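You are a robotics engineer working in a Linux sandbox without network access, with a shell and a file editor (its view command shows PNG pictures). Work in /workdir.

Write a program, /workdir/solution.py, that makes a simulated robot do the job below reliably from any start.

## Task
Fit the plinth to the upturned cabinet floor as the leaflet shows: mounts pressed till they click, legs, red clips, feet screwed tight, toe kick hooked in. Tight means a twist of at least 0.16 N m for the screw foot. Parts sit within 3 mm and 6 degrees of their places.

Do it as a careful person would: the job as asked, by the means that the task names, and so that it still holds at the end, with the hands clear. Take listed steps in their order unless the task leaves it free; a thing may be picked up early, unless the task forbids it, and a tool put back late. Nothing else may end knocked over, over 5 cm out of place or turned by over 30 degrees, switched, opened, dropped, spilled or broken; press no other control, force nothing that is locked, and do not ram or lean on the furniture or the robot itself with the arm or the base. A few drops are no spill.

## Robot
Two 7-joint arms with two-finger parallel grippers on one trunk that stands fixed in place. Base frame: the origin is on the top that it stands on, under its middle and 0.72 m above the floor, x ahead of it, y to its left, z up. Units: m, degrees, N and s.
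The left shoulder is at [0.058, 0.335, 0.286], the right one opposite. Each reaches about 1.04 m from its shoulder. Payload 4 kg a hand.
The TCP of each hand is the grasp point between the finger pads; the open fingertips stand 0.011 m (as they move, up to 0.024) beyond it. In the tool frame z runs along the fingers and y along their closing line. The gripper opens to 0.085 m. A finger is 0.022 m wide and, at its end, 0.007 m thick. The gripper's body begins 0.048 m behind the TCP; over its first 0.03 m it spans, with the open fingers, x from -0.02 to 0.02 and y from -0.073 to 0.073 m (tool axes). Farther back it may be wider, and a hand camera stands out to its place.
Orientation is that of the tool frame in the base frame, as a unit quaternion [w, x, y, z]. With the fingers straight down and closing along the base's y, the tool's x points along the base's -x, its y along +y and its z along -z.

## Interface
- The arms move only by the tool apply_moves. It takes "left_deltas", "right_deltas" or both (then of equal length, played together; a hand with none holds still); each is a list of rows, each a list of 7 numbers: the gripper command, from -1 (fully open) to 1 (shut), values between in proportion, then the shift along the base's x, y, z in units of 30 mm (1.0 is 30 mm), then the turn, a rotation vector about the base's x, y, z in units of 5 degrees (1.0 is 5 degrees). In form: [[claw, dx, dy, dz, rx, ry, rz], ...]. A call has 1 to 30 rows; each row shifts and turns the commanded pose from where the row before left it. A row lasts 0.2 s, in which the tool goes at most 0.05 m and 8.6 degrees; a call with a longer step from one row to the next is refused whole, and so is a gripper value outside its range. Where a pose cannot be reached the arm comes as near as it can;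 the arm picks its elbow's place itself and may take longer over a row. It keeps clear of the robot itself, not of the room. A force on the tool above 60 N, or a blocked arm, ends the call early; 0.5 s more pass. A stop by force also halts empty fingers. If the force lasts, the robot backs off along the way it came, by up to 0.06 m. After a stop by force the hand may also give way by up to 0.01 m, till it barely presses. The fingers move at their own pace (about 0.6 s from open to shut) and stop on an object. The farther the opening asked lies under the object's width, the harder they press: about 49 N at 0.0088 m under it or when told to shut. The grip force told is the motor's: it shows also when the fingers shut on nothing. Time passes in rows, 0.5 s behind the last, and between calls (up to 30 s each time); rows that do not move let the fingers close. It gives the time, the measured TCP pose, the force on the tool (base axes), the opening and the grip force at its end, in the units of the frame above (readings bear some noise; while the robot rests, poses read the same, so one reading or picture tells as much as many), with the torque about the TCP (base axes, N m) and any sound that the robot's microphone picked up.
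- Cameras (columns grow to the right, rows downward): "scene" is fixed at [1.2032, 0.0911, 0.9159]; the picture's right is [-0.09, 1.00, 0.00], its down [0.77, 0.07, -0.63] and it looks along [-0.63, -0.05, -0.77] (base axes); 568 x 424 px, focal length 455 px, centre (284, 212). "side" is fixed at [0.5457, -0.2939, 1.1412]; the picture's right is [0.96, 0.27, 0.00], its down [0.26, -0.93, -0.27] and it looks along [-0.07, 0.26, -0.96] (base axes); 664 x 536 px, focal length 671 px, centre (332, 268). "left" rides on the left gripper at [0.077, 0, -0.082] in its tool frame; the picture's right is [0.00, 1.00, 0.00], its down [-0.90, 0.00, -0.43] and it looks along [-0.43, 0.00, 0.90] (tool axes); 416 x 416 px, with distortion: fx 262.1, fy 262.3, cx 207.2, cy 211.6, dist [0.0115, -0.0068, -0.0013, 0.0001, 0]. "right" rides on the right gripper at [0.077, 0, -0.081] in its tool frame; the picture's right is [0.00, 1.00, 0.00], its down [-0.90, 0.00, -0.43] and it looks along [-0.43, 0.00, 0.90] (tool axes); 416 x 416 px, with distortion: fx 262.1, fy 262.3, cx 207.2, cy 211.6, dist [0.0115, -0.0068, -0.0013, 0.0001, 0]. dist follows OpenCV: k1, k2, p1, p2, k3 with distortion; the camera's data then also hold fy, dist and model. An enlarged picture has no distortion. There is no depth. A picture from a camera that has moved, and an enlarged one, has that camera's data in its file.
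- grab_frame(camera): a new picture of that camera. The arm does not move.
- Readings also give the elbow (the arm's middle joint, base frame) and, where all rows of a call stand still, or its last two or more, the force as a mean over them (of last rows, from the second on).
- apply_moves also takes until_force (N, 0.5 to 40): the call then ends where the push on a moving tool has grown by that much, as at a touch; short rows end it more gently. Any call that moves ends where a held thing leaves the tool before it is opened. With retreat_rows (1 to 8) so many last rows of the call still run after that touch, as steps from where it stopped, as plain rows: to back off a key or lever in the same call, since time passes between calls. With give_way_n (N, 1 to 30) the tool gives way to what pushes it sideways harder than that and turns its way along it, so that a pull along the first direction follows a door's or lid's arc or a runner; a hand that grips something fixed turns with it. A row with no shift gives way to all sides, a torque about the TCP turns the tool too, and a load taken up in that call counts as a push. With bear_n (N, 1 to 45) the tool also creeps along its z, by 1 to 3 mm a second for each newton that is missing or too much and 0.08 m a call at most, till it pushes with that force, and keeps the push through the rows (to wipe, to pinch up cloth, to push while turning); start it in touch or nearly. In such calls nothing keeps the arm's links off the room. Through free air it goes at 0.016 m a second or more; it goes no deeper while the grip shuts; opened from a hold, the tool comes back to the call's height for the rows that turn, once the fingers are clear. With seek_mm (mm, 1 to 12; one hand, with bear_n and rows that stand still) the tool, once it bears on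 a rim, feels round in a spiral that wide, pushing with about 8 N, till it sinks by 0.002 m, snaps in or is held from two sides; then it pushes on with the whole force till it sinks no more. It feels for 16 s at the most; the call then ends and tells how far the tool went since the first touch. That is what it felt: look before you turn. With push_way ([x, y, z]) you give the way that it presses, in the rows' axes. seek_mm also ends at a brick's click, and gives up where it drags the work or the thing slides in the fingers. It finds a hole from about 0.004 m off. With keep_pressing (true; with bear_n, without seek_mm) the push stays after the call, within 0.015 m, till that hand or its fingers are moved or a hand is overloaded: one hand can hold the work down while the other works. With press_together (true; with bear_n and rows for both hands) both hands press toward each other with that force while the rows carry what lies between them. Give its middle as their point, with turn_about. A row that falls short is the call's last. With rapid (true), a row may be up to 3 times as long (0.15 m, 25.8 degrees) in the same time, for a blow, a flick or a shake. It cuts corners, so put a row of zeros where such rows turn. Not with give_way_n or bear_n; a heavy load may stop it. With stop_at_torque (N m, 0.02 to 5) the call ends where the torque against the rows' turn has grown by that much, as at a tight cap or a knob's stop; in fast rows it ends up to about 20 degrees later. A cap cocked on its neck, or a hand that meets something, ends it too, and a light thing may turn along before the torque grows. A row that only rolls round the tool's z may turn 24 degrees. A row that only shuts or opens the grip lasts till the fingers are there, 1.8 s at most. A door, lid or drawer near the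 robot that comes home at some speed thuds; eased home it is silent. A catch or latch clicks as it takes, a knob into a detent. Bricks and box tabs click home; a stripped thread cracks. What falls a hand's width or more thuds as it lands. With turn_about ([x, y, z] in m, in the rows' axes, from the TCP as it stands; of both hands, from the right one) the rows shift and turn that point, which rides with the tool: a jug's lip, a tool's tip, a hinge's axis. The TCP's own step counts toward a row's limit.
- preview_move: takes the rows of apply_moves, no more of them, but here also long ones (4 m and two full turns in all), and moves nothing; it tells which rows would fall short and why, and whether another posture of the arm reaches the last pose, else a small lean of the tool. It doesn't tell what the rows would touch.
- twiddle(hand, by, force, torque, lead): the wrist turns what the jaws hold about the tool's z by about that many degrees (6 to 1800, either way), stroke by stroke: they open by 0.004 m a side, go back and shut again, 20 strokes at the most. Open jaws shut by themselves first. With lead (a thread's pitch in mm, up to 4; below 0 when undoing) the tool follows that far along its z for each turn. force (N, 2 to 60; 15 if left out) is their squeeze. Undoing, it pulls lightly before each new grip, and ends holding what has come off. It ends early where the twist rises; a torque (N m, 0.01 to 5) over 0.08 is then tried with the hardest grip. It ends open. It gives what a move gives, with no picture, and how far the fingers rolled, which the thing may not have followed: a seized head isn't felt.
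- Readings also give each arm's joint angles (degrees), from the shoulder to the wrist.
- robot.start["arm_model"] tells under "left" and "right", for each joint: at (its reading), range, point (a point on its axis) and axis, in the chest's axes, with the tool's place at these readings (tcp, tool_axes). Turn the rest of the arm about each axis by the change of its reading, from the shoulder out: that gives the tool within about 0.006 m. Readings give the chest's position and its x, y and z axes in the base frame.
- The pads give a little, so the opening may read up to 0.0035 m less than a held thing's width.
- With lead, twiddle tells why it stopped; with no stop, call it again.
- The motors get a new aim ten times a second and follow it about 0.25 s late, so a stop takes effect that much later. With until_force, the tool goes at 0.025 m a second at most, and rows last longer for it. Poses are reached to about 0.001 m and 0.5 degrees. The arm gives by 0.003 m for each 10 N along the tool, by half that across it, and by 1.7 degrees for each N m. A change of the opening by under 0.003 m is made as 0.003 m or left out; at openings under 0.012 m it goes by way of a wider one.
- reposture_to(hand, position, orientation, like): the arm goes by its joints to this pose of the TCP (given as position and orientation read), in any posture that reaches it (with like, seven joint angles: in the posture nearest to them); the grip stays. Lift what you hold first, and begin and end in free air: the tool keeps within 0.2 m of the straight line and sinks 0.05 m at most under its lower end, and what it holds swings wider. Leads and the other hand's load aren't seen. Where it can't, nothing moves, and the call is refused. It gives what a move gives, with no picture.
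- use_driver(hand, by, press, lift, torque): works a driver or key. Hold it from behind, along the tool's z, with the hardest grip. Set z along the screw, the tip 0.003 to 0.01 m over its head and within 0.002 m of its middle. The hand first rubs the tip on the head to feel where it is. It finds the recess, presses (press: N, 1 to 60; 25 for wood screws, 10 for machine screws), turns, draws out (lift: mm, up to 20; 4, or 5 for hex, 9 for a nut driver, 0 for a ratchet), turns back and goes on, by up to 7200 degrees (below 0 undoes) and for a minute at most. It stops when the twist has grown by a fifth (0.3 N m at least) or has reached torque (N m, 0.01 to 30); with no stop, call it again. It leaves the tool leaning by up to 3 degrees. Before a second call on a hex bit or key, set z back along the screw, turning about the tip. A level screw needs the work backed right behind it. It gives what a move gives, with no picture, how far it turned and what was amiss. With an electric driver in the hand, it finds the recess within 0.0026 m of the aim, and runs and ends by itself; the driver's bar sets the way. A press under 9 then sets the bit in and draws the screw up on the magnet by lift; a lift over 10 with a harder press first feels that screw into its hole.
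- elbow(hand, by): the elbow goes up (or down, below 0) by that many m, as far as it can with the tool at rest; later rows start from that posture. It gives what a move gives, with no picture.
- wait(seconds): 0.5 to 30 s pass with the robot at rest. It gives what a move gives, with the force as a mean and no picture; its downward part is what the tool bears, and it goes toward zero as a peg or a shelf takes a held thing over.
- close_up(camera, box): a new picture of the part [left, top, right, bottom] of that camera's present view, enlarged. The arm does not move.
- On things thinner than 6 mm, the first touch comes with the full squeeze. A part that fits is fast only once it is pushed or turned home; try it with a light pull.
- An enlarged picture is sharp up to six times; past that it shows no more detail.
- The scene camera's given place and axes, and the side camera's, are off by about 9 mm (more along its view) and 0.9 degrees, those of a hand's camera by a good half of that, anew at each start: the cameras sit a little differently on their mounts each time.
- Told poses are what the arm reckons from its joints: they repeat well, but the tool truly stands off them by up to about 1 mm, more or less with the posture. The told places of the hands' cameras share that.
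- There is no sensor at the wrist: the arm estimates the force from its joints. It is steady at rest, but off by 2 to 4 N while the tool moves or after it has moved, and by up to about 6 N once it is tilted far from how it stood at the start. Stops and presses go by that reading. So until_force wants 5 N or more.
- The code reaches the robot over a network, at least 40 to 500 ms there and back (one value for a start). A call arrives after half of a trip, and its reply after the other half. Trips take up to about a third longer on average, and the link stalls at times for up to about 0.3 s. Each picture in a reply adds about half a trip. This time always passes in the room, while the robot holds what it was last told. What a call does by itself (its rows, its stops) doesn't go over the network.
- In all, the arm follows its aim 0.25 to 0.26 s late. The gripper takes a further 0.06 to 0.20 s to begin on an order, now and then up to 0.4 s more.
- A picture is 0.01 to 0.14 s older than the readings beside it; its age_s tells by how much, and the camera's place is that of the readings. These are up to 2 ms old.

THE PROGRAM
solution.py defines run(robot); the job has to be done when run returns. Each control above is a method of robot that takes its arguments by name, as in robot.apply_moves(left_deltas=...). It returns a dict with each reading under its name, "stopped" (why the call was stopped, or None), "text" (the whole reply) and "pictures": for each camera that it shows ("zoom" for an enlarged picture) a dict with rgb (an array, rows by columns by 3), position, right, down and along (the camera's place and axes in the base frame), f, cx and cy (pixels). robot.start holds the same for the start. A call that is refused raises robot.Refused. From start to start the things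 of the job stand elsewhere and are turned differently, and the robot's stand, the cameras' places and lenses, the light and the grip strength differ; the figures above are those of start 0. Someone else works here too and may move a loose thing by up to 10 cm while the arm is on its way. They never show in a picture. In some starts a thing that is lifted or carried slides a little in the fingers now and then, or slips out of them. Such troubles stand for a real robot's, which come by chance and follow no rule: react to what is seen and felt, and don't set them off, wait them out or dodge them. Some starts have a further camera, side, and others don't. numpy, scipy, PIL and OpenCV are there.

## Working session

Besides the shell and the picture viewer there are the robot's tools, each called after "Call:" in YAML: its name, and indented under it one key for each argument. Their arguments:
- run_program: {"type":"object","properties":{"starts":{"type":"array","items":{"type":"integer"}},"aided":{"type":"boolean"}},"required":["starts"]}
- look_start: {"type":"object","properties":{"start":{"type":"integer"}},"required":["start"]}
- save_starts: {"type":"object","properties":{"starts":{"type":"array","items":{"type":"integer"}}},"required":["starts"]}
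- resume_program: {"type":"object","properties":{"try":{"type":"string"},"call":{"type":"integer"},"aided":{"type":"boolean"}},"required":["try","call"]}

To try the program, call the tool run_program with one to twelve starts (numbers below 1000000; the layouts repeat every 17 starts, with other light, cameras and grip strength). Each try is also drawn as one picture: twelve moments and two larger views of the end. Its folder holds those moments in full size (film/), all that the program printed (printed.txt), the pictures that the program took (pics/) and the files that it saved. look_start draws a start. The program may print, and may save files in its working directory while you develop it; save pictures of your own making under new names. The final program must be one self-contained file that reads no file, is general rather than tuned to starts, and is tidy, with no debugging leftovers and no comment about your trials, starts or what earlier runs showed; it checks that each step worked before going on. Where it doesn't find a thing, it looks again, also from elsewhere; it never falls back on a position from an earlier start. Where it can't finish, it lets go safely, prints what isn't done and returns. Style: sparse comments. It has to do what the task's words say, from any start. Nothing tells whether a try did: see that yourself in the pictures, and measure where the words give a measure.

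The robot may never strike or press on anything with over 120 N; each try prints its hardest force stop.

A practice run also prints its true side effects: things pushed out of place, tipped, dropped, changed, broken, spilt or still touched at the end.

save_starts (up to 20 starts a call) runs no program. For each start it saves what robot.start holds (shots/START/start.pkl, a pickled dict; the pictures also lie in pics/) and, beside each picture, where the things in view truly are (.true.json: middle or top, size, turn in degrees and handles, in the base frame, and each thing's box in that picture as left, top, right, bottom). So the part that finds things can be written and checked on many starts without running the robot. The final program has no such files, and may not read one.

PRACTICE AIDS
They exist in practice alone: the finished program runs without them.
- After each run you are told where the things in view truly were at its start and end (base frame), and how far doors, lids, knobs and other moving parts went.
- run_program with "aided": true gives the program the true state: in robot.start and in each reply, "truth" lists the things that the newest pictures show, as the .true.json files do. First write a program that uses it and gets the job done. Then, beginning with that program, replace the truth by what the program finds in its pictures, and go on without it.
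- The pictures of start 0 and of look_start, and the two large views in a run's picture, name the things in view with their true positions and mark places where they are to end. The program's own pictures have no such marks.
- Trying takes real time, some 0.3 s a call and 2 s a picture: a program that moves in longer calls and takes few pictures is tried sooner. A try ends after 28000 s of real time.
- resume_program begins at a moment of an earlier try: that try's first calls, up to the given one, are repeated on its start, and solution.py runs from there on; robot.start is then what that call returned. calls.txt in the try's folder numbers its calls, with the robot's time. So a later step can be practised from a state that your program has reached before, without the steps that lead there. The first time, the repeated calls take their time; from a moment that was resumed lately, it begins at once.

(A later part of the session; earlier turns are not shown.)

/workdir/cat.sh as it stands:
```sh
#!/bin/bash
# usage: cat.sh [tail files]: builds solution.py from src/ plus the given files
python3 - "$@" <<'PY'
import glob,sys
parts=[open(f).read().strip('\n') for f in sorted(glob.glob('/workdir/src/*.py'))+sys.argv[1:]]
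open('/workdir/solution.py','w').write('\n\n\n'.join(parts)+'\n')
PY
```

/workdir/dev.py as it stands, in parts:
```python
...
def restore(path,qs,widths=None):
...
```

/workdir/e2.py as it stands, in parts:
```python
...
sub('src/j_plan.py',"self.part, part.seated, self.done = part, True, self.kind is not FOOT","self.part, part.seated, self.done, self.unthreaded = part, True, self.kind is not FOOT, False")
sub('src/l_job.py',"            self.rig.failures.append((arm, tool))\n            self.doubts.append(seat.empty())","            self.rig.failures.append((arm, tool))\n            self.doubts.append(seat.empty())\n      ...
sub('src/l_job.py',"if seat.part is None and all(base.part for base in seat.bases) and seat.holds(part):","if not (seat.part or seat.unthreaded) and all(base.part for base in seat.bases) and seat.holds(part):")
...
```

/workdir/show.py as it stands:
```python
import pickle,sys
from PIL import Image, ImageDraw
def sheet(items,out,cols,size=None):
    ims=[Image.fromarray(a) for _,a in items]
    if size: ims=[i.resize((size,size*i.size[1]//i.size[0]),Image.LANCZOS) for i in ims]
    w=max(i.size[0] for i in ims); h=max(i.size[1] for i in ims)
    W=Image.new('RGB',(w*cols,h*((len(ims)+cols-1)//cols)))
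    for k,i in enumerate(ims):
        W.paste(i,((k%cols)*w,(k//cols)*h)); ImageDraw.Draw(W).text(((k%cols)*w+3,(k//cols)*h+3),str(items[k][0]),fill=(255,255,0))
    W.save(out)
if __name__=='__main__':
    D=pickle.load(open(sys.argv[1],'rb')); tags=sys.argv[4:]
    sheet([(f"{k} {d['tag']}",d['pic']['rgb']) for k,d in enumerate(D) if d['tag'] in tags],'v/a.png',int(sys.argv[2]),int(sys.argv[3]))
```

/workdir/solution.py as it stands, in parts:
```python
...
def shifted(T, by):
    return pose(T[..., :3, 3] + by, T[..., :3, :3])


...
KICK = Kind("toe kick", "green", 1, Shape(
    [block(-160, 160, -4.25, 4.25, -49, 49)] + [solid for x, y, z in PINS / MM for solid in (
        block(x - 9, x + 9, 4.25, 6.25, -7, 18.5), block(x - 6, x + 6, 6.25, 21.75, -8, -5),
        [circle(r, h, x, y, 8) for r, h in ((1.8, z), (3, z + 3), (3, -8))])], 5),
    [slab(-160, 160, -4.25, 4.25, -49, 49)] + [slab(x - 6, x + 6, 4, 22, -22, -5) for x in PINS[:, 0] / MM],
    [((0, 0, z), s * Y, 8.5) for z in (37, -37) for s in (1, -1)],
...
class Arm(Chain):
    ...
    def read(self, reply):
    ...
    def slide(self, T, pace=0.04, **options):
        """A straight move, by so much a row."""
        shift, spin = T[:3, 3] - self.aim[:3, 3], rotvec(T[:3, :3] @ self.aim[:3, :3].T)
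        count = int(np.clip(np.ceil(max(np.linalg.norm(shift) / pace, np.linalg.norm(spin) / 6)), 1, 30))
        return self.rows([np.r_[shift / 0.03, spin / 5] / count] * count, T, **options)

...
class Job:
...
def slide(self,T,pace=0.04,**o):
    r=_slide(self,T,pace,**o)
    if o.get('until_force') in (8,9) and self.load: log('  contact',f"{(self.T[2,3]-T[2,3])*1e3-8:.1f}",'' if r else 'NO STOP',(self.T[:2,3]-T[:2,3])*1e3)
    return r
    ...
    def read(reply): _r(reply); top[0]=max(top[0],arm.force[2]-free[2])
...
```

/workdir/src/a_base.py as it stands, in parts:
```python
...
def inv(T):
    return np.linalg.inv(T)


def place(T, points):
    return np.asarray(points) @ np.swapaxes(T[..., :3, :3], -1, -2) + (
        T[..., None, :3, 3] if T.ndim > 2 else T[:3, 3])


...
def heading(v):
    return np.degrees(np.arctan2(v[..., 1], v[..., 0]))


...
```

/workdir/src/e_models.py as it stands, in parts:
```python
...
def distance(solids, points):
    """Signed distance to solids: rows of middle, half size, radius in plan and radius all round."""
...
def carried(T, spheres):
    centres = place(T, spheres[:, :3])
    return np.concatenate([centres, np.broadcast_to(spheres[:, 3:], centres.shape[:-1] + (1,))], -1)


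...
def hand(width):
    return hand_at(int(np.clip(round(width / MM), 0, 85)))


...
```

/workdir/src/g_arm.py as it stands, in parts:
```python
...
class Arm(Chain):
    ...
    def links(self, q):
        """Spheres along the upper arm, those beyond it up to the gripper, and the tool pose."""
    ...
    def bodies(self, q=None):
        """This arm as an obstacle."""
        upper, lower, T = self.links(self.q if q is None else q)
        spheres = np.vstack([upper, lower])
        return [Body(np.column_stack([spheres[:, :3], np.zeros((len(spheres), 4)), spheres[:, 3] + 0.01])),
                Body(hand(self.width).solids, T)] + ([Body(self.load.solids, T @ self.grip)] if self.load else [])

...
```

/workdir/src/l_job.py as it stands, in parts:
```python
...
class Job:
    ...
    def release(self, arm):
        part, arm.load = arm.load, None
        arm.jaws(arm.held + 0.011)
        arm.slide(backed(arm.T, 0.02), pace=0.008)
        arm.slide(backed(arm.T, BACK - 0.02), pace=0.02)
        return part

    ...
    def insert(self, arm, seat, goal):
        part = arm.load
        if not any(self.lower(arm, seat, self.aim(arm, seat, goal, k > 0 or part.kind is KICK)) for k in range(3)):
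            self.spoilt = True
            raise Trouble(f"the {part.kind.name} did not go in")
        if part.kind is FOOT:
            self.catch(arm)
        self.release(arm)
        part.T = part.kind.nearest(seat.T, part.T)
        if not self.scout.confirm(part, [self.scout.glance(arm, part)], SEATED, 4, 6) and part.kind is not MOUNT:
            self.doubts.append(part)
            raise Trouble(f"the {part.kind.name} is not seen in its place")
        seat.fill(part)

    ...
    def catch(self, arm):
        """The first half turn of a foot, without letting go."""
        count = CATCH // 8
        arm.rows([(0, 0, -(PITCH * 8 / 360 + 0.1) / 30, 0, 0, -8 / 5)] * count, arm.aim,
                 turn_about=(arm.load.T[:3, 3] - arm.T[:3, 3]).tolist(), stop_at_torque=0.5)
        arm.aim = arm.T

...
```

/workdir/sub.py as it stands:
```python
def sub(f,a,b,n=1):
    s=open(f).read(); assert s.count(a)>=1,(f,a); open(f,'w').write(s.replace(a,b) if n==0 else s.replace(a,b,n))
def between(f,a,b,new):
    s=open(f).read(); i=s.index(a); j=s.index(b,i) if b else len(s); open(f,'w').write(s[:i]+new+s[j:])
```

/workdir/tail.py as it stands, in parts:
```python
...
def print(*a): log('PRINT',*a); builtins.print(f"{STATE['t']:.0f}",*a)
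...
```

View /workdir/runs/019_start52/film.png

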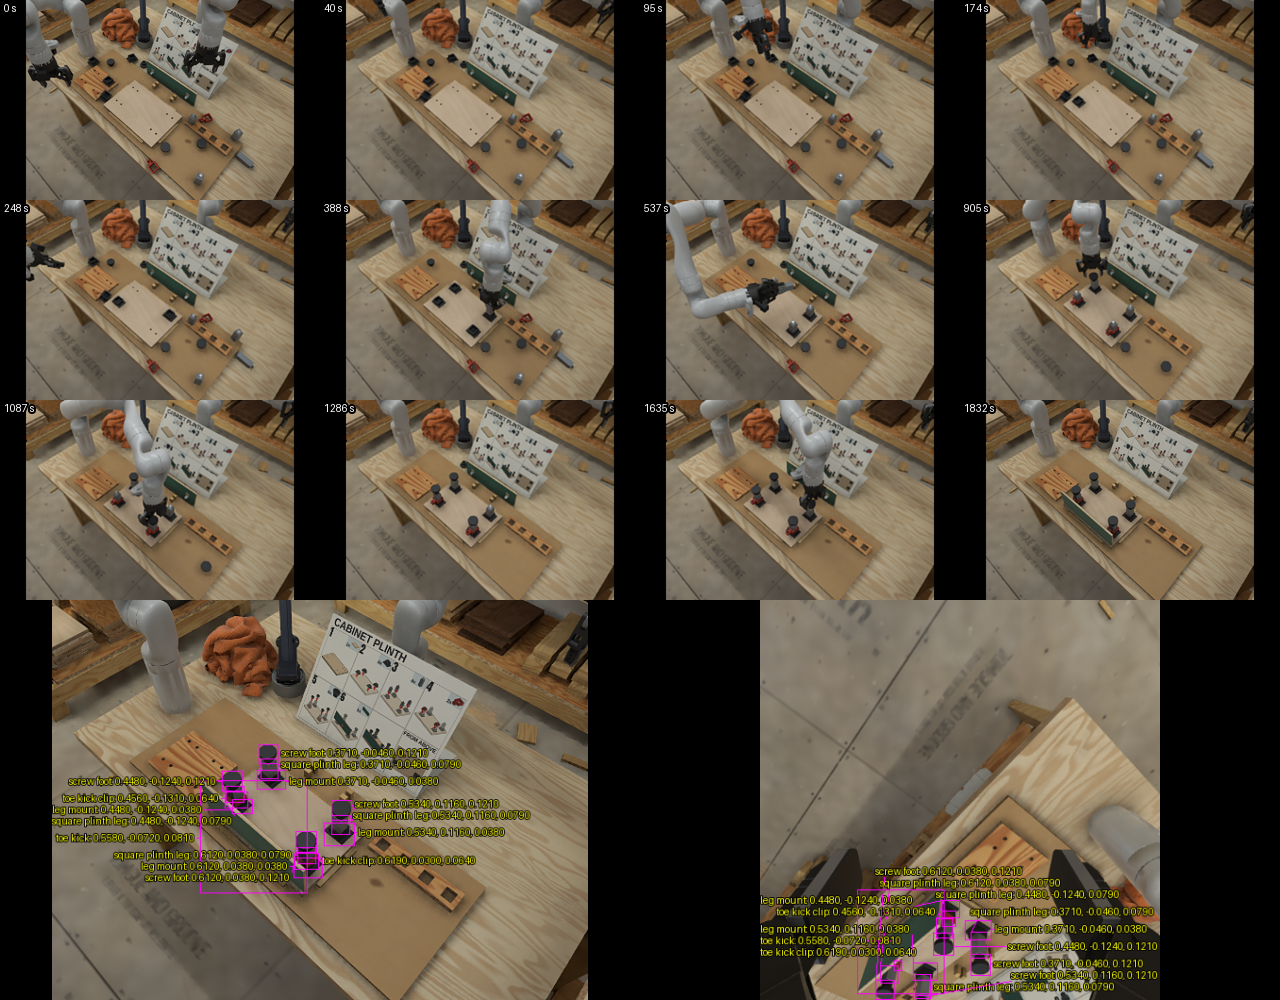

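```bash
cd /workdir && cat dev.py | head -70; grep -B8 -A1 "seize left mount at \[-419.1" runs/019_start52/mycalls.txt | cut -c1-200; grep -B5 -A3 "seize left foot at \[-418.7" runs/019_start66/mycalls.txt | cut -c1-200; grep -B12 -A3 REFUSED runs/019_start64/mycalls.txt | cut -c1-200;  grep "right.* p " runs/019_start52/mycalls.txt | awk -F'#' '{split($2,a,"]"); if (a[1]<183) l=$0} END{print l}' | cut -c1-200
```

```text
import glob,pickle,sys,time
import numpy as np
np.set_printoptions(precision=4,suppress=True,linewidth=170)
for _f in sorted(glob.glob('/workdir/src/*.py')): exec(compile(open(_f).read(),_f,'exec'),globals())
from show import sheet
def overlay(view,items,scale=1):
    im=np.clip(255*(view.rgb/255)**0.6,0,255).astype(np.uint8)
    if scale!=1: im=cv2.resize(im,None,fx=scale,fy=scale,interpolation=cv2.INTER_CUBIC)
    for shape,T in items:
        P,_,ol=in_sight(shape,T,view); ol=ol.any(1)
        for p,o in zip((view.project(P)+.5)*scale-.5,ol):
            cv2.circle(im,(int(p[0]*16),int(p[1]*16)),12,(0,255,0) if o else (0,200,255),-1,cv2.LINE_AA,4)
    return im
class FakeCam:
    def __init__(s,name,told): s.name=name; s.told=s.mount=told; s.arm=name in('left','right')
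CH=[Chain([.06,.33,.2858]),Chain([.06,-.33,.2858])]
def load(path):
    D=pickle.load(open(path,'rb')); cams={}; views=[]
    for d in D['views']:
        c=cams.setdefault(d['cam'],FakeCam(d['cam'],d['told'])); v=View(d['pic'],c,d['tool'])
        v.hands=[(hand(w).shape,T) for w,T in d['hands']]; v.links=np.vstack([x for c,q in zip(CH,d['q']) for x in Arm.links(c,q)[:2]]); v.q=d['q']; views.append(v)
    return views,D['truth']
def u8(v): return np.clip(v.rgb,0,255).astype(np.uint8)
ALL=list(range(16))+[50]
def survey(s):
    d,J,m=pickle.load(open(f'/workdir/data/{s}.pkl','rb')); vs,tr=load(d+'/survey.pkl')
    for v in vs: v.camera.mount=m[v.camera.name]; v.T=v.tool@v.camera.mount
    return vs,tr,J
def crops(views,items,centre,r=.06,size=230,mask=None):
    out=[]
    for k,v in enumerate(views):
        if not v.shows(np.array([centre]))[0]: continue
        c=v.project(np.array(centre)); h=r*v.f/v.depth(np.array(centre)); s=size/2/h
        A=np.array([[s,0,size/2-s*c[0]],[0,s,size/2-s*c[1]]])
        rgb=255*(v.rgb/255)**.7
        if mask is not None: rgb=rgb*(.5+.5*mask[v][...,None]/255)
        im=np.ascontiguousarray(np.clip(cv2.warpAffine(rgb,A,(size,size)),0,255).astype(np.uint8))
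        for (shape,T),col in zip(items,[(0,255,0),(255,0,255),(255,255,0)]*9):
            for p in v.project(in_sight(shape,T,v)[0])*s+A[:,2]: cv2.circle(im,(int(p[0]*16),int(p[1]*16)),10,col,-1,cv2.LINE_AA,4)
        out.append((k,im))
    return out

KINDS={k.name:k for k in (MOUNT,LEG,CLIP,FOOT,KICK,LEAFLET)}
def loadp(path):
    D=pickle.load(open(path,'rb')); cams={}; views=[]
    for d in D['views']:
        c=cams.setdefault(d['cam'],FakeCam(d['cam'],d['told'])); c.mount=d['mount']; c.board=d['board']
        v=View({**d['pic'],'rgb':cv2.imdecode(d['pic']['rgb'],1)},c,d['tool'])
        v.hands=[(hand(w).shape,T) for w,T in d['hands']]; v.links=np.vstack([x for c,q in zip(CH,d['q']) for x in Arm.links(c,q)[:2]]); v.q=d['q']; views.append(v)
    D['views']=views
    return D
import os
if os.path.exists('/workdir/data/grasps.pkl'):
    for _n,_g in pickle.load(open('/workdir/data/grasps.pkl','rb')).items(): KINDS[_n].__dict__['grasps']=_g
def restore(path,qs,widths=None):
    C=pickle.load(open(path,'rb'))
    class Fake:
        start=C['start']
        class Refused(Exception): pass
    job=Job(Fake()); rig=job.rig; rig.jig=C['jig']; rig.calls=C['calls']
    for c in rig.fixed+[a.camera for a in rig.arms]:
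        if c.name in C['cams']: c.mount,c.board=C['cams'][c.name]
    rig.fixtures=[Body(s,T,(LEAFLET.shape if len(s)==1 else outline(s)) if sh else None) for s,T,sh in C['fixtures']]
    for n,T,seated in C['parts']: rig.parts.append(Part(KINDS[n],T)); rig.parts[-1].seated=seated
    job.seats=layout(rig.jig)
    for s,(i,done) in zip(job.seats,C['seats']): s.part,s.done=None if i is None else rig.parts[i],done
    for k,(a,(claw,i,grip,held)) in enumerate(zip(rig.arms,C['arms'])):
        a.claw,a.load,a.grip,a.held=claw,None if i is None else rig.parts[i],grip,held
        a.q=np.array(qs[k] if qs else C['q'][k],float); a.T=a.aim=a.forward(a.q)[2]; a.width=held if a.load else .06
    return job
[306s #255]    reposture_to right {} p [-479.9 -311.8  415.9] F [-1.6 -0.4 -1.4] w 46.7 q [-35.  12.  -3.  73.   1.  95.  -3.]  
[307s #256]    wait  {}  
[311s #257]    reposture_to left {} p [141.1  65.8 295.6] F [-0.1  0.  -0.3] w 85.1 q [-37.  32.  22.  66.  -5.  84. -54.]  
[315s #258]    reposture_to left {} p [-419.6   39.   136.1] F [ 0.7  0.6 -1. ] w 85.1 q [ -80.   50.    1.   60.   -0.   70. -120.]  
[316s #259]    wait  {}  
[317s #260]    apply_moves left {} p [-419.6   39.1  135.9] F [ 0.6  0.5 -0.9] w 54.4 q [ -80.   50.    1.   60.   -0.   70. -120.]  
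[317s #261]    close_up  {'camera': 'left'}  
[317s #261]   confirm mount ok col 1.00 out 0.93 w 1.0 moved [ 0.  -0.1 -0.4] [ 0.1  0.1 -0.1] err [-0.4 -0.5 -0.1] tilt 0.2/0 yaw -0.2
[317s #261] seize left mount at [-419.1   38.7   31.9] tilt 0 grasp tilt 0 width 36
[318s #262]    apply_moves left {} p [-419.8   39.2  131. ] F [-0.4  0.2 -0.1] w 54.4 q [ -80.   51.    1.   60.   -0.   69. -120.]  
[1196s #544]    reposture_to left {} p [-419.4  110.8  127.4] F [1.  0.3 0.1] w 85.1 q [-84.  44.   0.  76.   1.  61. -88.]  
[1198s #545]    wait  {}  
[1199s #546]    apply_moves left {} p [-419.3  110.7  127.3] F [0.8 0.3 0.2] w 61.1 q [-84.  44.   0.  76.   1.  61. -88.]  
[1199s #547]    close_up  {'camera': 'left'}  
[1199s #547]   confirm foot ok col 0.96 out 0.89 w 1.0 moved [-0.4  0.1 -0. ] [-0. -0.  0.] err [-0.4  0.  -0.1] tilt 0.7/0 yaw 0.0
[1199s #547] seize left foot at [-418.7  110.2   27.9] tilt 1 grasp tilt 0 width 43
[1200s #548]    apply_moves left {} p [-419.4  110.5  122.3] F [0.  0.4 0.2] w 61.1 q [-84.  44.   0.  76.   1.  60. -88.]  
[1204s #549]    apply_moves left {'until_force': 10} p [-418.3  110.7   47.1] F [-0.7 -0.7  0.9] w 61.1 q [-84.  50.   0.  80.   1.  50. -88.]  
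[1206s #550]    apply_moves left {} p [-418.4  110.5   47.6] F [-0.9 -0.1  3.8] w 42.5 q [-84.  50.   0.  80.   1.  50. -88.]  
[546s #358]    close_up  {'camera': 'left'}  
[546s #358]   confirm clip ok col 0.95 out 0.80 w 1.0 moved [-0.1  0.3 -0.2] [0.1 0.4 0.3] err [-0.5  0.2  0.1] tilt 32.5/32 yaw 0.1
[546s #358] seize left clip at [364.2 198.5  18.2] tilt 33 grasp tilt 0 width 57
[548s #359]    apply_moves left {} p [353.6 249.4  94.7] F [-2.8 -0.7 -2.4] w 75.5 q [ 21.  40.   1. 103. -56.  37. -56.]  
[551s #360]    apply_moves left {'until_force': 10} p [353.8 208.6  31.4] F [-3.8 -0.4 -1.6] w 75.5 q [ 19.  49.  -3. 100. -62.  30. -52.]  
[553s #361]    apply_moves left {} p [353.6 209.   31.1] F [-4.1 -0.2 -1.5] w 56.8 q [ 19.  49.  -3. 100. -62.  30. -52.]  
[557s #362]    apply_moves left {'until_force': 30} p [354.  209.  108.2] F [-1.6  0.7 -3.4] w 56.8 q [ 14.  40.   4.  98. -54.  38. -65.]  
[557s #363]    close_up  {'camera': 'left'}  
[557s #363]   inspect clip ok col 0.77 out 0.92 w 0.7 moved [ 0.  -0.2  0.3] [-0.4 -0.2 -0. ] cpu 0 err [-0.5  0.2  0.4] tilt 32.1/32 yaw -0.5
[558s #364]    wait  {}  
[558s #364] == real 906 cpu 118 rss 512
[561s #365]    reposture_to left {} p [354.7 270.1 128.3] F [-2.6 -0.7 -3.1] w 56.8 q [ 23.  36.   0. 102. -50.  40. -62.]  
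[561s #366] REFUSED reposture_to reposture_to was refused: it found no way there; nothing moved
[566s #367]    reposture_to left {} p [162.   41.2 150.5] F [-1.1  0.6 -2.1] w 56.8 q [-12.  46.   0.  72. -25.  62.  13.]  
[571s #368]    reposture_to left {} p [-90.4 -55.5 186.4] F [ 0.4  0.6 -0.8] w 56.8 q [-46.  55.  -2.  41.   1.  84.  88.]  
[572s #369]    wait  {}  
[60s #70]    reposture_to right {} p [ 379.7 -570.1  416.2] F [-1.2 -0.3 -1.8] w 85.1 q [-36.  12.  -2.  73.   0.  95. -32.]  
```

```bash
cd /workdir && cat > t26.py <<'E'
from dev import *
def rep(run,ck,qs,w,tag):
    job=restore(sorted(glob.glob(f'runs/{run}/c*.pkl'))[ck],qs); rig=job.rig; L,R=rig.arms; L.load=None; L.width=w
    up,lo,T=L.links(L.q); hb=carried(T,hand(w).balls)
    print(tag,'tcp',T[:3,3]*1e3,'cam dir',heading(T[:3,0]).round())
    for n,b in (('colR',[R.column]),('mast',[rig.mast]),('armR',R.bodies()[:1])):
        def gap(s):
            d=np.min([distance(x.solids,place(inv(x.T),s[:,:3])) for x in b],0)-s[:,3]; k=d.argmin(); return f"{d[k]*1e3:.0f}@{place(inv(T),s[k,:3]).round(3)*1e3}"
        print('   ',n,'hand',gap(hb),'lower',gap(lo),'upper',gap(up))
qr=[-36,12,-2,73,0,95,-32]
rep('019_start52',3,[[-79,51,-1,60,1,68,-31],qr],.054,'A stop')
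rep('019_start52',3,[[-79,51,-1,60,1,69,-31],qr],.054,'A ok')
rep('019_start52',3,[[-80,55,1,62,0,62,-120],qr],.054,'A second ok')
qr=[-5,13,-43,74,9,96,-12]
rep('019_start66',3,[[-80,50,-6,80,7,51,146],qr],.061,'B stop')
rep('019_start66',3,[[-80,43,-7,77,7,60,147],qr],.061,'B refused')
rep('019_start66',3,[[-84,50,0,80,1,50,-88],qr],.061,'B second ok')
E
python3 t26.py
```

```text
A stop tcp [ 174.2928 -285.2226  128.7404] cam dir -49.0
    colR hand 9@[ -7.  48. -92.] lower 21@[  -0.   -0. -155.] upper 307@[-243. -161. -427.]
    mast hand 237@[-42.  -7. -85.] lower 61@[-207. -137. -409.] upper 46@[-277. -179. -397.]
    armR hand 9@[  12.   33. -183.] lower -11@[  -0.    0. -310.] upper 245@[-243. -161. -427.]
A ok tcp [ 173.3538 -279.9033  128.6927] cam dir -49.0
    colR hand 9@[ -7.  49. -92.] lower 21@[  -0.    0. -189.] upper 307@[-245. -162. -422.]
    mast hand 234@[-43.  -7. -85.] lower 61@[-208. -138. -405.] upper 46@[-278. -180. -392.]
    armR hand 9@[  12.   33. -183.] lower -11@[   0.    0. -310.] upper 245@[-245. -162. -422.]
A second ok tcp [ 177.4377 -289.2424   74.8997] cam dir 41.0
    colR hand 16@[ -43.   -7. -113.] lower 20@[   0.    0. -229.] upper 278@[ 150. -234. -457.]
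    mast hand 218@[ 12. -51. -34.] lower 64@[ 128. -199. -435.] upper 39@[ 169. -269. -430.]
    armR hand 72@[  12.  -11. -183.] lower -12@[  -0.    0. -310.] upper 223@[ 150. -234. -457.]
B stop tcp [ 128.5272 -224.663    47.249 ] cam dir 126.0
    colR hand 11@[-12. -55. -35.] lower 18@[   0.   -0. -310.] upper 312@[ 196.  148. -506.]
    mast hand 109@[ 87.  -0. -89.] lower 47@[ 167.  126. -477.] upper 40@[ 196.  148. -506.]
    armR hand 74@[  12.  -33. -183.] lower -12@[   0.   -0. -310.] upper 224@[ 196.  148. -506.]
B refused tcp [ 125.7973 -226.2164  129.7269] cam dir 124.0
    colR hand 9@[-12. -55. -35.] lower 20@[   0.    0. -189.] upper 361@[ 222.  159. -465.]
    mast hand 126@[  87.    0. -113.] lower 39@[ 189.  136. -442.] upper 43@[ 222.  159. -465.]
    armR hand 19@[  12.  -33. -183.] lower -10@[   0.    0. -310.] upper 260@[ 222.  159. -465.]
B second ok tcp [ 121.6861 -229.8504   44.8845] cam dir 3.0
    colR hand 9@[-12.  55. -35.] lower 12@[   0.    0. -309.] upper 306@[   5. -241. -511.]
    mast hand 141@[-12. -54. -35.] lower 28@[   4. -205. -481.] upper 18@[   5. -241. -511.]
    armR hand 70@[  12.   33. -183.] lower -16@[   0.    0. -309.] upper 220@[   5. -241. -511.]
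```

```bash
cd /workdir && python3 - <<'E'
from sub import *
sub('src/l_job.py',"""            self.catch(arm)
        self.release(arm)
""","""            self.catch(arm)
        elif part.kind is KICK:
            arm.slide(shifted(arm.T, (seat.T - part.T)[:3, 3] * (1, 1, 0)), pace=0.001, until_force=8)
        self.release(arm)
""")
E
./cat.sh && python3 -c "import ast;ast.parse(open('solution.py').read())" && wc solution.py && awk 'length>120' solution.py | wc -l; python3 -m pyflakes solution.py 2>&1 | head; rm -rf runs/01[0-6]_*/pics
```

```text
  2113  12727 102090 solution.py
4
python3.13: No module named pyflakes
```

Call:
run_program:
  starts: [51,54,55,59,60,61,62,65]

```text
start 51: the program ran to its end; ended at 1963 s after 789 calls; force stops 0; side effects: none; picture: runs/020_start51/film.png
truly, at the start (base frame, m): square plinth leg middle [0.569, 0.216, 0.056], turned 45.0 degrees; square plinth leg middle [0.736, 0.465, 0.013], turned 59.0 degrees; square plinth leg middle [0.826, 0.198, 0.056], turned 126.0 degrees; square plinth leg middle [0.653, 0.126, 0.056], turned 151.0 degrees; toe kick clip middle [0.834, 0.321, 0.008], turned -22.0 degrees; toe kick clip middle [0.754, 0.386, 0.016], turned 130.0 degrees; toe kick middle [0.383, 0.105, 0.063], turned 45.0 degrees; leg mount middle [0.18, -0.298, 0.032], turned 133.0 degrees; leg mount middle [0.235, -0.38, 0.023], turned -154.0 degrees; leg mount middle [0.247, -0.255, 0.034], turned 45.0 degrees; leg mount middle [0.113, -0.116, 0.023], turned 169.0 degrees; screw foot middle [0.107, -0.231, 0.028], turned 160.0 degrees; screw foot middle [0.214, -0.098, 0.028], turned 173.0 degrees; screw foot middle [0.73, 0.209, 0.028], turned 102.0 degrees; screw foot middle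 [0.832, 0.101, 0.014], turned -74.0 degrees; plinth leaflet middle [0.265, 0.266, 0.133], turned 44.0 degrees
truly, at the end (base frame, m): square plinth leg middle [0.535, 0.117, 0.079], turned 46.0 degrees; square plinth leg middle [0.371, -0.045, 0.079], turned -45.0 degrees; square plinth leg middle [0.449, -0.123, 0.079], turned 45.0 degrees; square plinth leg middle [0.612, 0.039, 0.079], turned 134.0 degrees; toe kick clip middle [0.456, -0.131, 0.064], turned 44.0 degrees; toe kick clip middle [0.619, 0.031, 0.064], turned 44.0 degrees; toe kick middle [0.558, -0.071, 0.081], turned 45.0 degrees; leg mount middle [0.612, 0.038, 0.038], turned -135.0 degrees; leg mount middle [0.535, 0.117, 0.038], turned -135.0 degrees; leg mount middle [0.449, -0.123, 0.038], turned 45.0 degrees; leg mount middle [0.371, -0.045, 0.038], turned -135.0 degrees; screw foot middle [0.535, 0.117, 0.121], turned -14.0 degrees; screw foot middle [0.612, 0.039, 0.121], turned 0.0 degrees; screw foot middle [0.449, -0.123, 0.121], turned 139.0 degrees; screw foot middle [0.371, -0.045, 0.121], turned 31.0 degrees
Trying again: the left hand missed the clip.
Trying again: the left hand missed the foot.
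Trying again: the left hand missed the foot.

start 54: the program ran to its end; ended at 1910 s after 658 calls; force stops 0; side effects: none; picture: runs/020_start54/film.png
truly, at the start (base frame, m): square plinth leg middle [0.569, 0.216, 0.056], turned 45.0 degrees; square plinth leg middle [0.631, 0.365, 0.056], turned 130.0 degrees; square plinth leg middle [0.531, 0.355, 0.013], turned -113.0 degrees; square plinth leg middle [0.668, 0.397, 0.056], turned -98.0 degrees; toe kick clip middle [0.768, 0.038, 0.016], turned -12.0 degrees; toe kick clip middle [0.757, 0.157, 0.022], turned 104.0 degrees; toe kick middle [0.383, 0.105, 0.063], turned 45.0 degrees; leg mount middle [0.114, -0.251, 0.024], turned 52.0 degrees; leg mount middle [0.074, -0.157, 0.023], turned 118.0 degrees; leg mount middle [0.188, -0.022, 0.016], turned -142.0 degrees; leg mount middle [0.175, -0.292, 0.032], turned -59.0 degrees; screw foot middle [0.267, -0.111, 0.028], turned -165.0 degrees; screw foot middle [0.174, -0.429, 0.014], turned 19.0 degrees; screw foot middle [0.7, 0.219, 0.028], turned 45.0 degrees; screw foot middle [0.812, 0.231, 0.028], turned 138.0 degrees; plinth leaflet middle [0.272, 0.265, 0.133], turned 53.0 degrees
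truly, at the end (base frame, m): square plinth leg middle [0.535, 0.117, 0.079], turned 46.0 degrees; square plinth leg middle [0.449, -0.123, 0.079], turned 45.0 degrees; square plinth leg middle [0.371, -0.046, 0.079], turned 136.0 degrees; square plinth leg middle [0.612, 0.039, 0.079], turned -135.0 degrees; toe kick clip middle [0.619, 0.031, 0.064], turned 44.0 degrees; toe kick clip middle [0.456, -0.131, 0.064], turned 44.0 degrees; toe kick middle [0.558, -0.071, 0.081], turned 45.0 degrees; leg mount middle [0.371, -0.045, 0.038], turned 46.0 degrees; leg mount middle [0.449, -0.123, 0.038], turned -135.0 degrees; leg mount middle [0.535, 0.117, 0.038], turned -135.0 degrees; leg mount middle [0.612, 0.038, 0.038], turned 45.0 degrees; screw foot middle [0.449, -0.123, 0.121], turned 31.0 degrees; screw foot middle [0.535, 0.117, 0.121], turned 42.0 degrees; screw foot middle [0.612, 0.039, 0.121], turned 105.0 degrees; screw foot middle [0.371, -0.046, 0.121], turned 178.0 degrees

start 55: the program ran to its end; ended at 1806 s after 690 calls; force stops 0; side effects: none; picture: runs/020_start55/film.png
truly, at the start (base frame, m): square plinth leg middle [0.569, 0.216, 0.056], turned 45.0 degrees; square plinth leg middle [0.612, 0.194, 0.056], turned 43.0 degrees; square plinth leg middle [0.57, 0.422, 0.013], turned -31.0 degrees; square plinth leg middle [0.535, 0.324, 0.042], turned 46.0 degrees; toe kick clip middle [0.754, 0.167, 0.022], turned -2.0 degrees; toe kick clip middle [0.844, 0.326, 0.008], turned 147.0 degrees; toe kick middle [0.383, 0.105, 0.063], turned 45.0 degrees; leg mount middle [0.232, -0.35, 0.03], turned 66.0 degrees; leg mount middle [0.284, -0.113, 0.03], turned -176.0 degrees; leg mount middle [0.247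, -0.255, 0.034], turned 45.0 degrees; leg mount middle [0.145, -0.125, 0.032], turned -11.0 degrees; screw foot middle [0.115, -0.226, 0.028], turned -24.0 degrees; screw foot middle [0.228, -0.06, 0.028], turned 54.0 degrees; screw foot middle [0.716, 0.233, 0.028], turned -58.0 degrees; screw foot middle [0.825, 0.206, 0.028], turned 165.0 degrees; upturned cabinet floor middle [0.499, -0.011, 0.023], turned 45.0 degrees
truly, at the end (base frame, m): square plinth leg middle [0.612, 0.039, 0.079], turned 44.0 degrees; square plinth leg middle [0.371, -0.045, 0.079], turned -45.0 degrees; square plinth leg middle [0.449, -0.123, 0.079], turned -137.0 degrees; square plinth leg middle [0.535, 0.117, 0.079], turned 46.0 degrees; toe kick clip middle [0.62, 0.031, 0.064], turned 44.0 degrees; toe kick clip middle [0.456, -0.131, 0.064], turned 44.0 degrees; toe kick middle [0.559, -0.071, 0.081], turned 45.0 degrees; leg mount middle [0.371, -0.045, 0.038], turned 45.0 degrees; leg mount middle [0.535, 0.117, 0.038], turned -135.0 degrees; leg mount middle [0.449, -0.123, 0.038], turned 45.0 degrees; leg mount middle [0.612, 0.038, 0.038], turned -135.0 degrees; screw foot middle [0.371, -0.045, 0.121], turned 0.0 degrees; screw foot middle [0.449, -0.123, 0.121], turned -138.0 degrees; screw foot middle [0.612, 0.039, 0.121], turned -89.0 degrees; screw foot middle [0.535, 0.117, 0.121], turned -167.0 degrees
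Trying again: the left hand missed the mount.
Trying again: the left hand missed the foot.

start 59: the program ran to its end; ended at 1570 s after 582 calls; force stops 0; side effects: none; picture: runs/020_start59/film.png
truly, at the start (base frame, m): square plinth leg middle [0.45, 0.255, 0.056], turned 90.0 degrees; square plinth leg middle [0.333, 0.344, 0.042], turned -165.0 degrees; square plinth leg middle [0.395, 0.341, 0.056], turned -137.0 degrees; square plinth leg middle [0.494, 0.275, 0.056], turned -147.0 degrees; toe kick clip middle [0.689, 0.269, 0.022], turned -89.0 degrees; toe kick clip middle [0.649, 0.437, 0.022], turned 6.0 degrees; toe kick middle [0.396, 0.045, 0.063], turned 90.0 degrees; leg mount middle [0.351, -0.248, 0.023], turned -157.0 degrees; leg mount middle [0.64, -0.205, 0.034], turned 90.0 degrees; leg mount middle [0.495, -0.381, 0.032], turned -166.0 degrees; leg mount middle [0.634, -0.405, 0.024], turned -123.0 degrees; screw foot middle [0.395, -0.365, 0.028], turned -111.0 degrees; screw foot middle [0.464, -0.183, 0.028], turned 110.0 degrees; screw foot middle [0.576, 0.328, 0.028], turned -163.0 degrees; screw foot middle [0.654, 0.354, 0.028], turned 32.0 degrees; upturned cabinet floor middle [0.56, 0.045, 0.023], turned 90.0 degrees
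truly, at the end (base frame, m): square plinth leg middle [0.606, 0.16, 0.079], turned 89.0 degrees; square plinth leg middle [0.495, -0.069, 0.079], turned -179.0 degrees; square plinth leg middle [0.605, -0.07, 0.079], turned 179.0 degrees; square plinth leg middle [0.496, 0.161, 0.079], turned 180.0 degrees; toe kick clip middle [0.615, -0.07, 0.064], turned 88.0 degrees; toe kick clip middle [0.616, 0.159, 0.064], turned 89.0 degrees; toe kick middle [0.645, 0.045, 0.081], turned 90.0 degrees; leg mount middle [0.606, 0.16, 0.038], turned -90.0 degrees; leg mount middle [0.605, -0.07, 0.038], turned 90.0 degrees; leg mount middle [0.495, -0.069, 0.038], turned -90.0 degrees; leg mount middle [0.496, 0.161, 0.038], turned -90.0 degrees; screw foot middle [0.605, -0.07, 0.121], turned 45.0 degrees; screw foot middle [0.495, -0.069, 0.121], turned -161.0 degrees; screw foot middle [0.496, 0.161, 0.121], turned -62.0 degrees; screw foot middle [0.606, 0.16, 0.121], turned 120.0 degrees; painted trim middle [0.37, 0.86, 0.189], turned -90.0 degrees

start 60: the program ran to its end; ended at 1706 s after 628 calls; force stops 0; side effects: none; picture: runs/020_start60/film.png
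truly, at the start (base frame, m): square plinth leg middle [0.569, 0.216, 0.056], turned 45.0 degrees; square plinth leg middle [0.825, 0.26, 0.056], turned 31.0 degrees; square plinth leg middle [0.527, 0.392, 0.013], turned -115.0 degrees; square plinth leg middle [0.445, 0.285, 0.013], turned 78.0 degrees; toe kick clip middle [0.652, 0.167, 0.022], turned 60.0 degrees; toe kick clip middle [0.741, 0.408, 0.015], turned -61.0 degrees; toe kick middle [0.383, 0.105, 0.063], turned 45.0 degrees; leg mount middle [0.281, -0.14, 0.03], turned 44.0 degrees; leg mount middle [0.169, -0.118, 0.032], turned 117.0 degrees; leg mount middle [0.253, -0.398, 0.023], turned 71.0 degrees; leg mount middle [0.13, -0.223, 0.032], turned -12.0 degrees; screw foot middle [0.09, -0.13, 0.021], turned -135.0 degrees; screw foot middle [0.154, 0.001, 0.014], turned 177.0 degrees; screw foot middle [0.722, 0.213, 0.028], turned -100.0 degrees; screw foot middle [0.708, 0.086, 0.028], turned 138.0 degrees; plinth leaflet middle [0.22, 0.241, 0.133], turned 46.0 degrees
truly, at the end (base frame, m): square plinth leg middle [0.535, 0.117, 0.079], turned 46.0 degrees; square plinth leg middle [0.612, 0.038, 0.079], turned 44.0 degrees; square plinth leg middle [0.449, -0.124, 0.079], turned 134.0 degrees; square plinth leg middle [0.371, -0.045, 0.079], turned -136.0 degrees; toe kick clip middle [0.619, 0.031, 0.064], turned 43.0 degrees; toe kick clip middle [0.456, -0.131, 0.064], turned 44.0 degrees; toe kick middle [0.558, -0.071, 0.081], turned 45.0 degrees; leg mount middle [0.612, 0.038, 0.038], turned -135.0 degrees; leg mount middle [0.535, 0.117, 0.038], turned -135.0 degrees; leg mount middle [0.449, -0.123, 0.038], turned 45.0 degrees; leg mount middle [0.371, -0.045, 0.038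], turned 45.0 degrees; screw foot middle [0.535, 0.117, 0.121], turned 132.0 degrees; screw foot middle [0.371, -0.045, 0.121], turned -113.0 degrees; screw foot middle [0.612, 0.038, 0.121], turned -64.0 degrees; screw foot middle [0.449, -0.124, 0.121], turned -112.0 degrees

start 61: the program ran to its end; ended at 1670 s after 687 calls; force stops 0; side effects: none; picture: runs/020_start61/film.png
truly, at the start (base frame, m): square plinth leg middle [0.569, 0.216, 0.056], turned 45.0 degrees; square plinth leg middle [0.543, 0.25, 0.056], turned -49.0 degrees; square plinth leg middle [0.839, 0.314, 0.042], turned 63.0 degrees; square plinth leg middle [0.652, 0.181, 0.056], turned 53.0 degrees; toe kick clip middle [0.827, 0.228, 0.022], turned 67.0 degrees; toe kick clip middle [0.643, 0.396, 0.022], turned -120.0 degrees; toe kick middle [0.383, 0.105, 0.063], turned 45.0 degrees; leg mount middle [0.112, -0.133, 0.032], turned 31.0 degrees; leg mount middle [0.378, -0.244, 0.034], turned 45.0 degrees; leg mount middle [0.15, -0.061, 0.019], turned -41.0 degrees; leg mount middle [0.198, -0.151, 0.032], turned 133.0 degrees; screw foot middle [0.138, -0.393, 0.014], turned -21.0 degrees; screw foot middle [0.26, -0.366, 0.028], turned 46.0 degrees; screw foot middle [0.723, 0.29, 0.028], turned -120.0 degrees; screw foot middle [0.733, 0.428, 0.014], turned 112.0 degrees; plinth leaflet middle [0.263, 0.239, 0.133], turned 44.0 degrees
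truly, at the end (base frame, m): square plinth leg middle [0.535, 0.117, 0.079], turned 46.0 degrees; square plinth leg middle [0.449, -0.124, 0.079], turned -46.0 degrees; square plinth leg middle [0.371, -0.045, 0.079], turned -45.0 degrees; square plinth leg middle [0.612, 0.038, 0.079], turned 45.0 degrees; toe kick clip middle [0.62, 0.03, 0.064], turned 45.0 degrees; toe kick clip middle [0.456, -0.131, 0.064], turned 44.0 degrees; toe kick middle [0.56, -0.072, 0.081], turned 44.0 degrees; leg mount middle [0.371, -0.045, 0.038], turned 45.0 degrees; leg mount middle [0.449, -0.123, 0.038], turned 45.0 degrees; leg mount middle [0.535, 0.117, 0.038], turned 45.0 degrees; leg mount middle [0.612, 0.038, 0.038], turned -135.0 degrees; screw foot middle [0.535, 0.117, 0.121], turned 69.0 degrees; screw foot middle [0.371, -0.045, 0.121], turned 150.0 degrees; screw foot middle [0.612, 0.038, 0.121], turned -90.0 degrees; screw foot middle [0.449, -0.124, 0.121], turned -167.0 degrees
Trying again: the left hand missed the foot.
Trying again: the left hand missed the foot.

start 62: the program ran to its end; ended at 1608 s after 615 calls; force stops 0; side effects: none; picture: runs/020_start62/film.png
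truly, at the start (base frame, m): square plinth leg middle [0.45, 0.255, 0.056], turned 90.0 degrees; square plinth leg middle [0.507, 0.294, 0.056], turned -37.0 degrees; square plinth leg middle [0.573, 0.257, 0.056], turned -33.0 degrees; square plinth leg middle [0.729, 0.326, 0.042], turned 105.0 degrees; toe kick clip middle [0.654, 0.347, 0.022], turned 131.0 degrees; toe kick clip middle [0.624, 0.489, 0.021], turned -3.0 degrees; toe kick middle [0.396, 0.045, 0.063], turned 90.0 degrees; leg mount middle [0.401, -0.343, 0.032], turned 123.0 degrees; leg mount middle [0.573, -0.148, 0.03], turned 2.0 degrees; leg mount middle [0.555, -0.305, 0.034], turned 90.0 degrees; leg mount middle [0.387, -0.226, 0.032], turned 87.0 degrees; screw foot middle [0.452, -0.198, 0.028], turned -158.0 degrees; screw foot middle [0.532, -0.386, 0.028], turned 118.0 degrees; screw foot middle [0.54, 0.35, 0.028], turned 90.0 degrees; screw foot middle [0.473, 0.515, 0.014], turned -28.0 degrees; plinth leaflet middle [0.202, 0.054, 0.133], turned 92.0 degrees
truly, at the end (base frame, m): square plinth leg middle [0.496, 0.161, 0.079], turned 91.0 degrees; square plinth leg middle [0.606, 0.16, 0.079], turned -91.0 degrees; square plinth leg middle [0.605, -0.07, 0.079], turned -90.0 degrees; square plinth leg middle [0.495, -0.069, 0.079], turned 91.0 degrees; toe kick clip middle [0.616, 0.16, 0.064], turned 90.0 degrees; toe kick clip middle [0.615, -0.07, 0.064], turned 90.0 degrees; toe kick middle [0.645, 0.046, 0.081], turned 90.0 degrees; leg mount middle [0.606, 0.16, 0.038], turned -90.0 degrees; leg mount middle [0.496, 0.161, 0.038], turned 90.0 degrees; leg mount middle [0.605, -0.07, 0.038], turned 90.0 degrees; leg mount middle [0.495, -0.069, 0.038], turned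 90.0 degrees; screw foot middle [0.496, 0.161, 0.121], turned -28.0 degrees; screw foot middle [0.495, -0.069, 0.121], turned -133.0 degrees; screw foot middle [0.606, 0.16, 0.121], turned 73.0 degrees; screw foot middle [0.605, -0.07, 0.121], turned 30.0 degrees; painted trim middle [0.37, 0.86, 0.189], turned -90.0 degrees
Trying again: the right hand missed the mount.

start 65: the program ran to its end; ended at 1823 s after 1045 calls; force stops 0; side effects: none; picture: runs/020_start65/film.png
truly, at the start (base frame, m): square plinth leg middle [0.605, 0.18, 0.056], turned 45.0 degrees; square plinth leg middle [0.792, 0.422, 0.013], turned 117.0 degrees; square plinth leg middle [0.837, 0.154, 0.056], turned -103.0 degrees; square plinth leg middle [0.623, 0.35, 0.042], turned -24.0 degrees; toe kick clip middle [0.581, 0.236, 0.022], turned -18.0 degrees; toe kick clip middle [0.817, 0.353, 0.008], turned 4.0 degrees; toe kick middle [0.418, 0.07, 0.063], turned 45.0 degrees; leg mount middle [0.193, -0.35, 0.023], turned 44.0 degrees; leg mount middle [0.414, -0.279, 0.034], turned 45.0 degrees; leg mount middle [0.182, -0.144, 0.032], turned 4.0 degrees; leg mount middle [0.288, -0.396, 0.03], turned 163.0 degrees; screw foot middle [0.155, -0.216, 0.028], turned 133.0 degrees; screw foot middle [0.259, -0.218, 0.028], turned 73.0 degrees; screw foot middle [0.709, 0.186, 0.028], turned -150.0 degrees; screw foot middle [0.669, 0.132, 0.028], turned -40.0 degrees; plinth leaflet middle [0.302, 0.238, 0.133], turned 58.0 degrees
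truly, at the end (base frame, m): square plinth leg middle [0.726, 0.057, 0.03], turned 93.0 degrees; square plinth leg middle [0.406, -0.081, 0.079], turned 45.0 degrees; square plinth leg middle [0.484, -0.159, 0.079], turned -136.0 degrees; square plinth leg middle [0.57, 0.081, 0.079], turned -44.0 degrees; toe kick clip middle [0.491, -0.167, 0.064], turned 44.0 degrees; toe kick clip middle [0.657, 0.0, 0.064], turned 40.0 degrees; toe kick middle [0.418, 0.07, 0.063], turned 45.0 degrees; leg mount middle [0.647, 0.003, 0.038], turned 45.0 degrees; leg mount middle [0.484, -0.159, 0.038], turned 45.0 degrees; leg mount middle [0.406, -0.081, 0.038], turned 45.0 degrees; leg mount middle [0.57, 0.081, 0.038], turned 45.0 degrees; screw foot middle [0.65, 0.008, 0.07], turned 136.0 degrees; screw foot middle [0.406, -0.081, 0.121], turned -103.0 degrees; screw foot middle [0.484, -0.159, 0.121], turned -73.0 degrees; screw foot middle [0.57, 0.081, 0.121], turned -44.0 degrees
Trying again: the leg slipped out of the left hand.
Trying again: the foot is not seen in its place.
Stopped: a foot was not found. Not done: foot, toe kick.
```

```bash
cd /workdir; cp solution.py clean_020.py
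cat runs/020_start65/printed.txt; ls runs/020_start65 runs/020_start65/film; ls runs/020_start65/pics | wc -l; ls runs/020_start65/pics | sed -n '1,6p;200,206p'; awk '{print $4}' runs/020_start65/calls.txt | uniq -c | awk '{printf "%s:%s ", $2,$1}' | sed 's/apply_moves/m/g;s/reposture_to/r/g;s/close_up/C/g;s/wait/w/g;s/twiddle/T/g' | cut -c1-3500
```

```text
Trying again: the leg slipped out of the left hand.
Trying again: the foot is not seen in its place.
Stopped: a foot was not found. Not done: foot, toe kick.
runs/020_start65:
calls.txt
film
film.png
pics
printed.txt
solution.py

runs/020_start65/film:
00_0s.png
01_44s.png
02_126s.png
03_178s.png
04_251s.png
05_397s.png
06_556s.png
07_892s.png
08_1068s.png
09_1304s.png
10_1641s.png
11_1823s.png
1048
000_left.json
000_left.png
000_right.json
000_right.png
000_scene.json
000_scene.png
102_zoom.png
1030_zoom.json
1030_zoom.png
1033_zoom.json
1033_zoom.png
1034_zoom.json
1034_zoom.png
m:2 r:1 w:1 r:1 w:1 C:18 r:1 w:1 C:9 r:1 w:1 C:9 r:1 w:1 C:9 r:1 w:1 C:4 r:1 w:1 C:4 r:1 w:1 r:1 w:1 C:9 r:1 w:1 C:9 r:1 w:1 C:9 r:1 w:1 C:4 r:1 w:1 C:4 r:1 w:1 m:1 C:1 m:4 C:1 r:1 w:1 C:1 m:2 w:1 m:11 C:1 r:1 w:1 r:1 w:1 m:1 C:1 m:4 C:1 r:1 w:1 C:1 m:2 w:1 m:11 C:1 r:2 w:1 m:1 C:1 m:4 C:1 r:2 w:1 C:1 m:2 w:1 m:10 C:1 r:1 w:1 r:2 w:1 m:1 C:1 m:4 C:1 r:2 w:1 C:1 m:5 C:1 r:1 w:1 r:1 w:1 m:1 C:1 m:4 C:1 r:2 w:1 C:1 m:2 w:1 m:12 C:1 r:1 w:1 m:1 C:1 m:4 C:1 r:1 w:1 C:1 m:2 w:1 m:4 C:1 r:1 w:1 r:1 w:1 m:1 C:1 m:6 r:1 w:1 m:1 C:4 r:1 w:1 C:4 r:1 w:1 C:22 r:1 w:1 m:1 C:1 m:4 C:1 r:1 w:1 C:1 m:2 w:1 m:4 C:1 r:1 w:1 m:1 C:1 m:4 C:1 r:3 w:1 C:1 m:2 w:1 m:4 C:1 r:2 w:1 m:1 C:1 m:4 C:1 r:1 w:1 C:1 m:1 r:1 w:1 C:1 m:6 r:1 w:1 C:1 r:2 w:1 C:1 m:2 w:1 m:4 C:1 r:1 w:1 r:1 w:1 m:1 C:1 m:4 C:1 r:1 w:1 C:1 m:2 w:1 m:3 C:1 r:2 w:1 m:1 C:1 r:2 w:1 m:2 w:1 m:4 C:1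 r:2 w:1 m:1 C:1 m:4 C:1 r:2 w:1 C:1 m:2 w:1 m:4 C:1 r:2 w:1 m:1 C:1 m:4 C:1 r:2 w:1 C:1 m:2 w:1 m:5 C:1 r:1 w:1 r:1 w:1 m:1 C:1 m:2 T:3 m:3 C:1 r:1 w:1 r:1 w:1 m:1 C:1 m:4 C:1 r:2 w:1 C:1 m:2 w:1 m:5 C:1 r:2 w:1 r:1 w:1 m:1 C:1 m:2 T:3 m:3 C:1 r:1 w:1 r:2 w:1 m:1 C:1 m:4 C:1 r:1 w:1 C:1 m:2 w:1 m:5 C:1 r:1 w:1 r:1 w:1 m:1 C:1 m:2 T:3 m:3 C:1 r:1 w:1 r:2 w:1 m:1 C:1 m:4 C:1 r:2 w:1 C:1 m:2 w:1 m:5 C:1 r:1 w:1 m:1 C:4 r:1 w:1 r:1 w:1 m:1 C:4 r:1 w:1 r:1 w:1 C:22 r:1 w:1 C:4 r:1 w:1 r:1 w:1 C:4 r:1 w:1 r:1 w:1 C:22 r:1 w:1 C:4 r:1 w:1 C:4 r:1 w:1 C:22 r:1 w:1 C:4 r:2 w:1 r:1 w:1 C:4 r:1 w:1 C:22 r:1 w:1 r:1 w:1 C:4 r:1 w:1 C:4 r:1 w:1 r:1 w:1 C:22 r:1 w:1 r:1 w:1 C:4 r:1 w:1 C:4 r:1 w:1 r:2 w:1 C:22 r:2 w:1 r:2 w:1 C:4 r:2 w:1 r:1 w:1 C:4 r:1 w:1 C:22 r:1 w:1 C:4 r:1 w:1 C:4 r:1 w:1 r:2 w:1 C:22 r:1 w:1 C:4 r:1 w:1 C:4 r:1 w:1 C:22 r:1 w:1 C:4 r:1 w:1 C:4 r:1 w:1 C:22 r:2 w:1 C:4 r:2 w:1 r:3 w:1 C:4 r:3 w:1 r:2 w:1 C:22 r:2 w:1 
```

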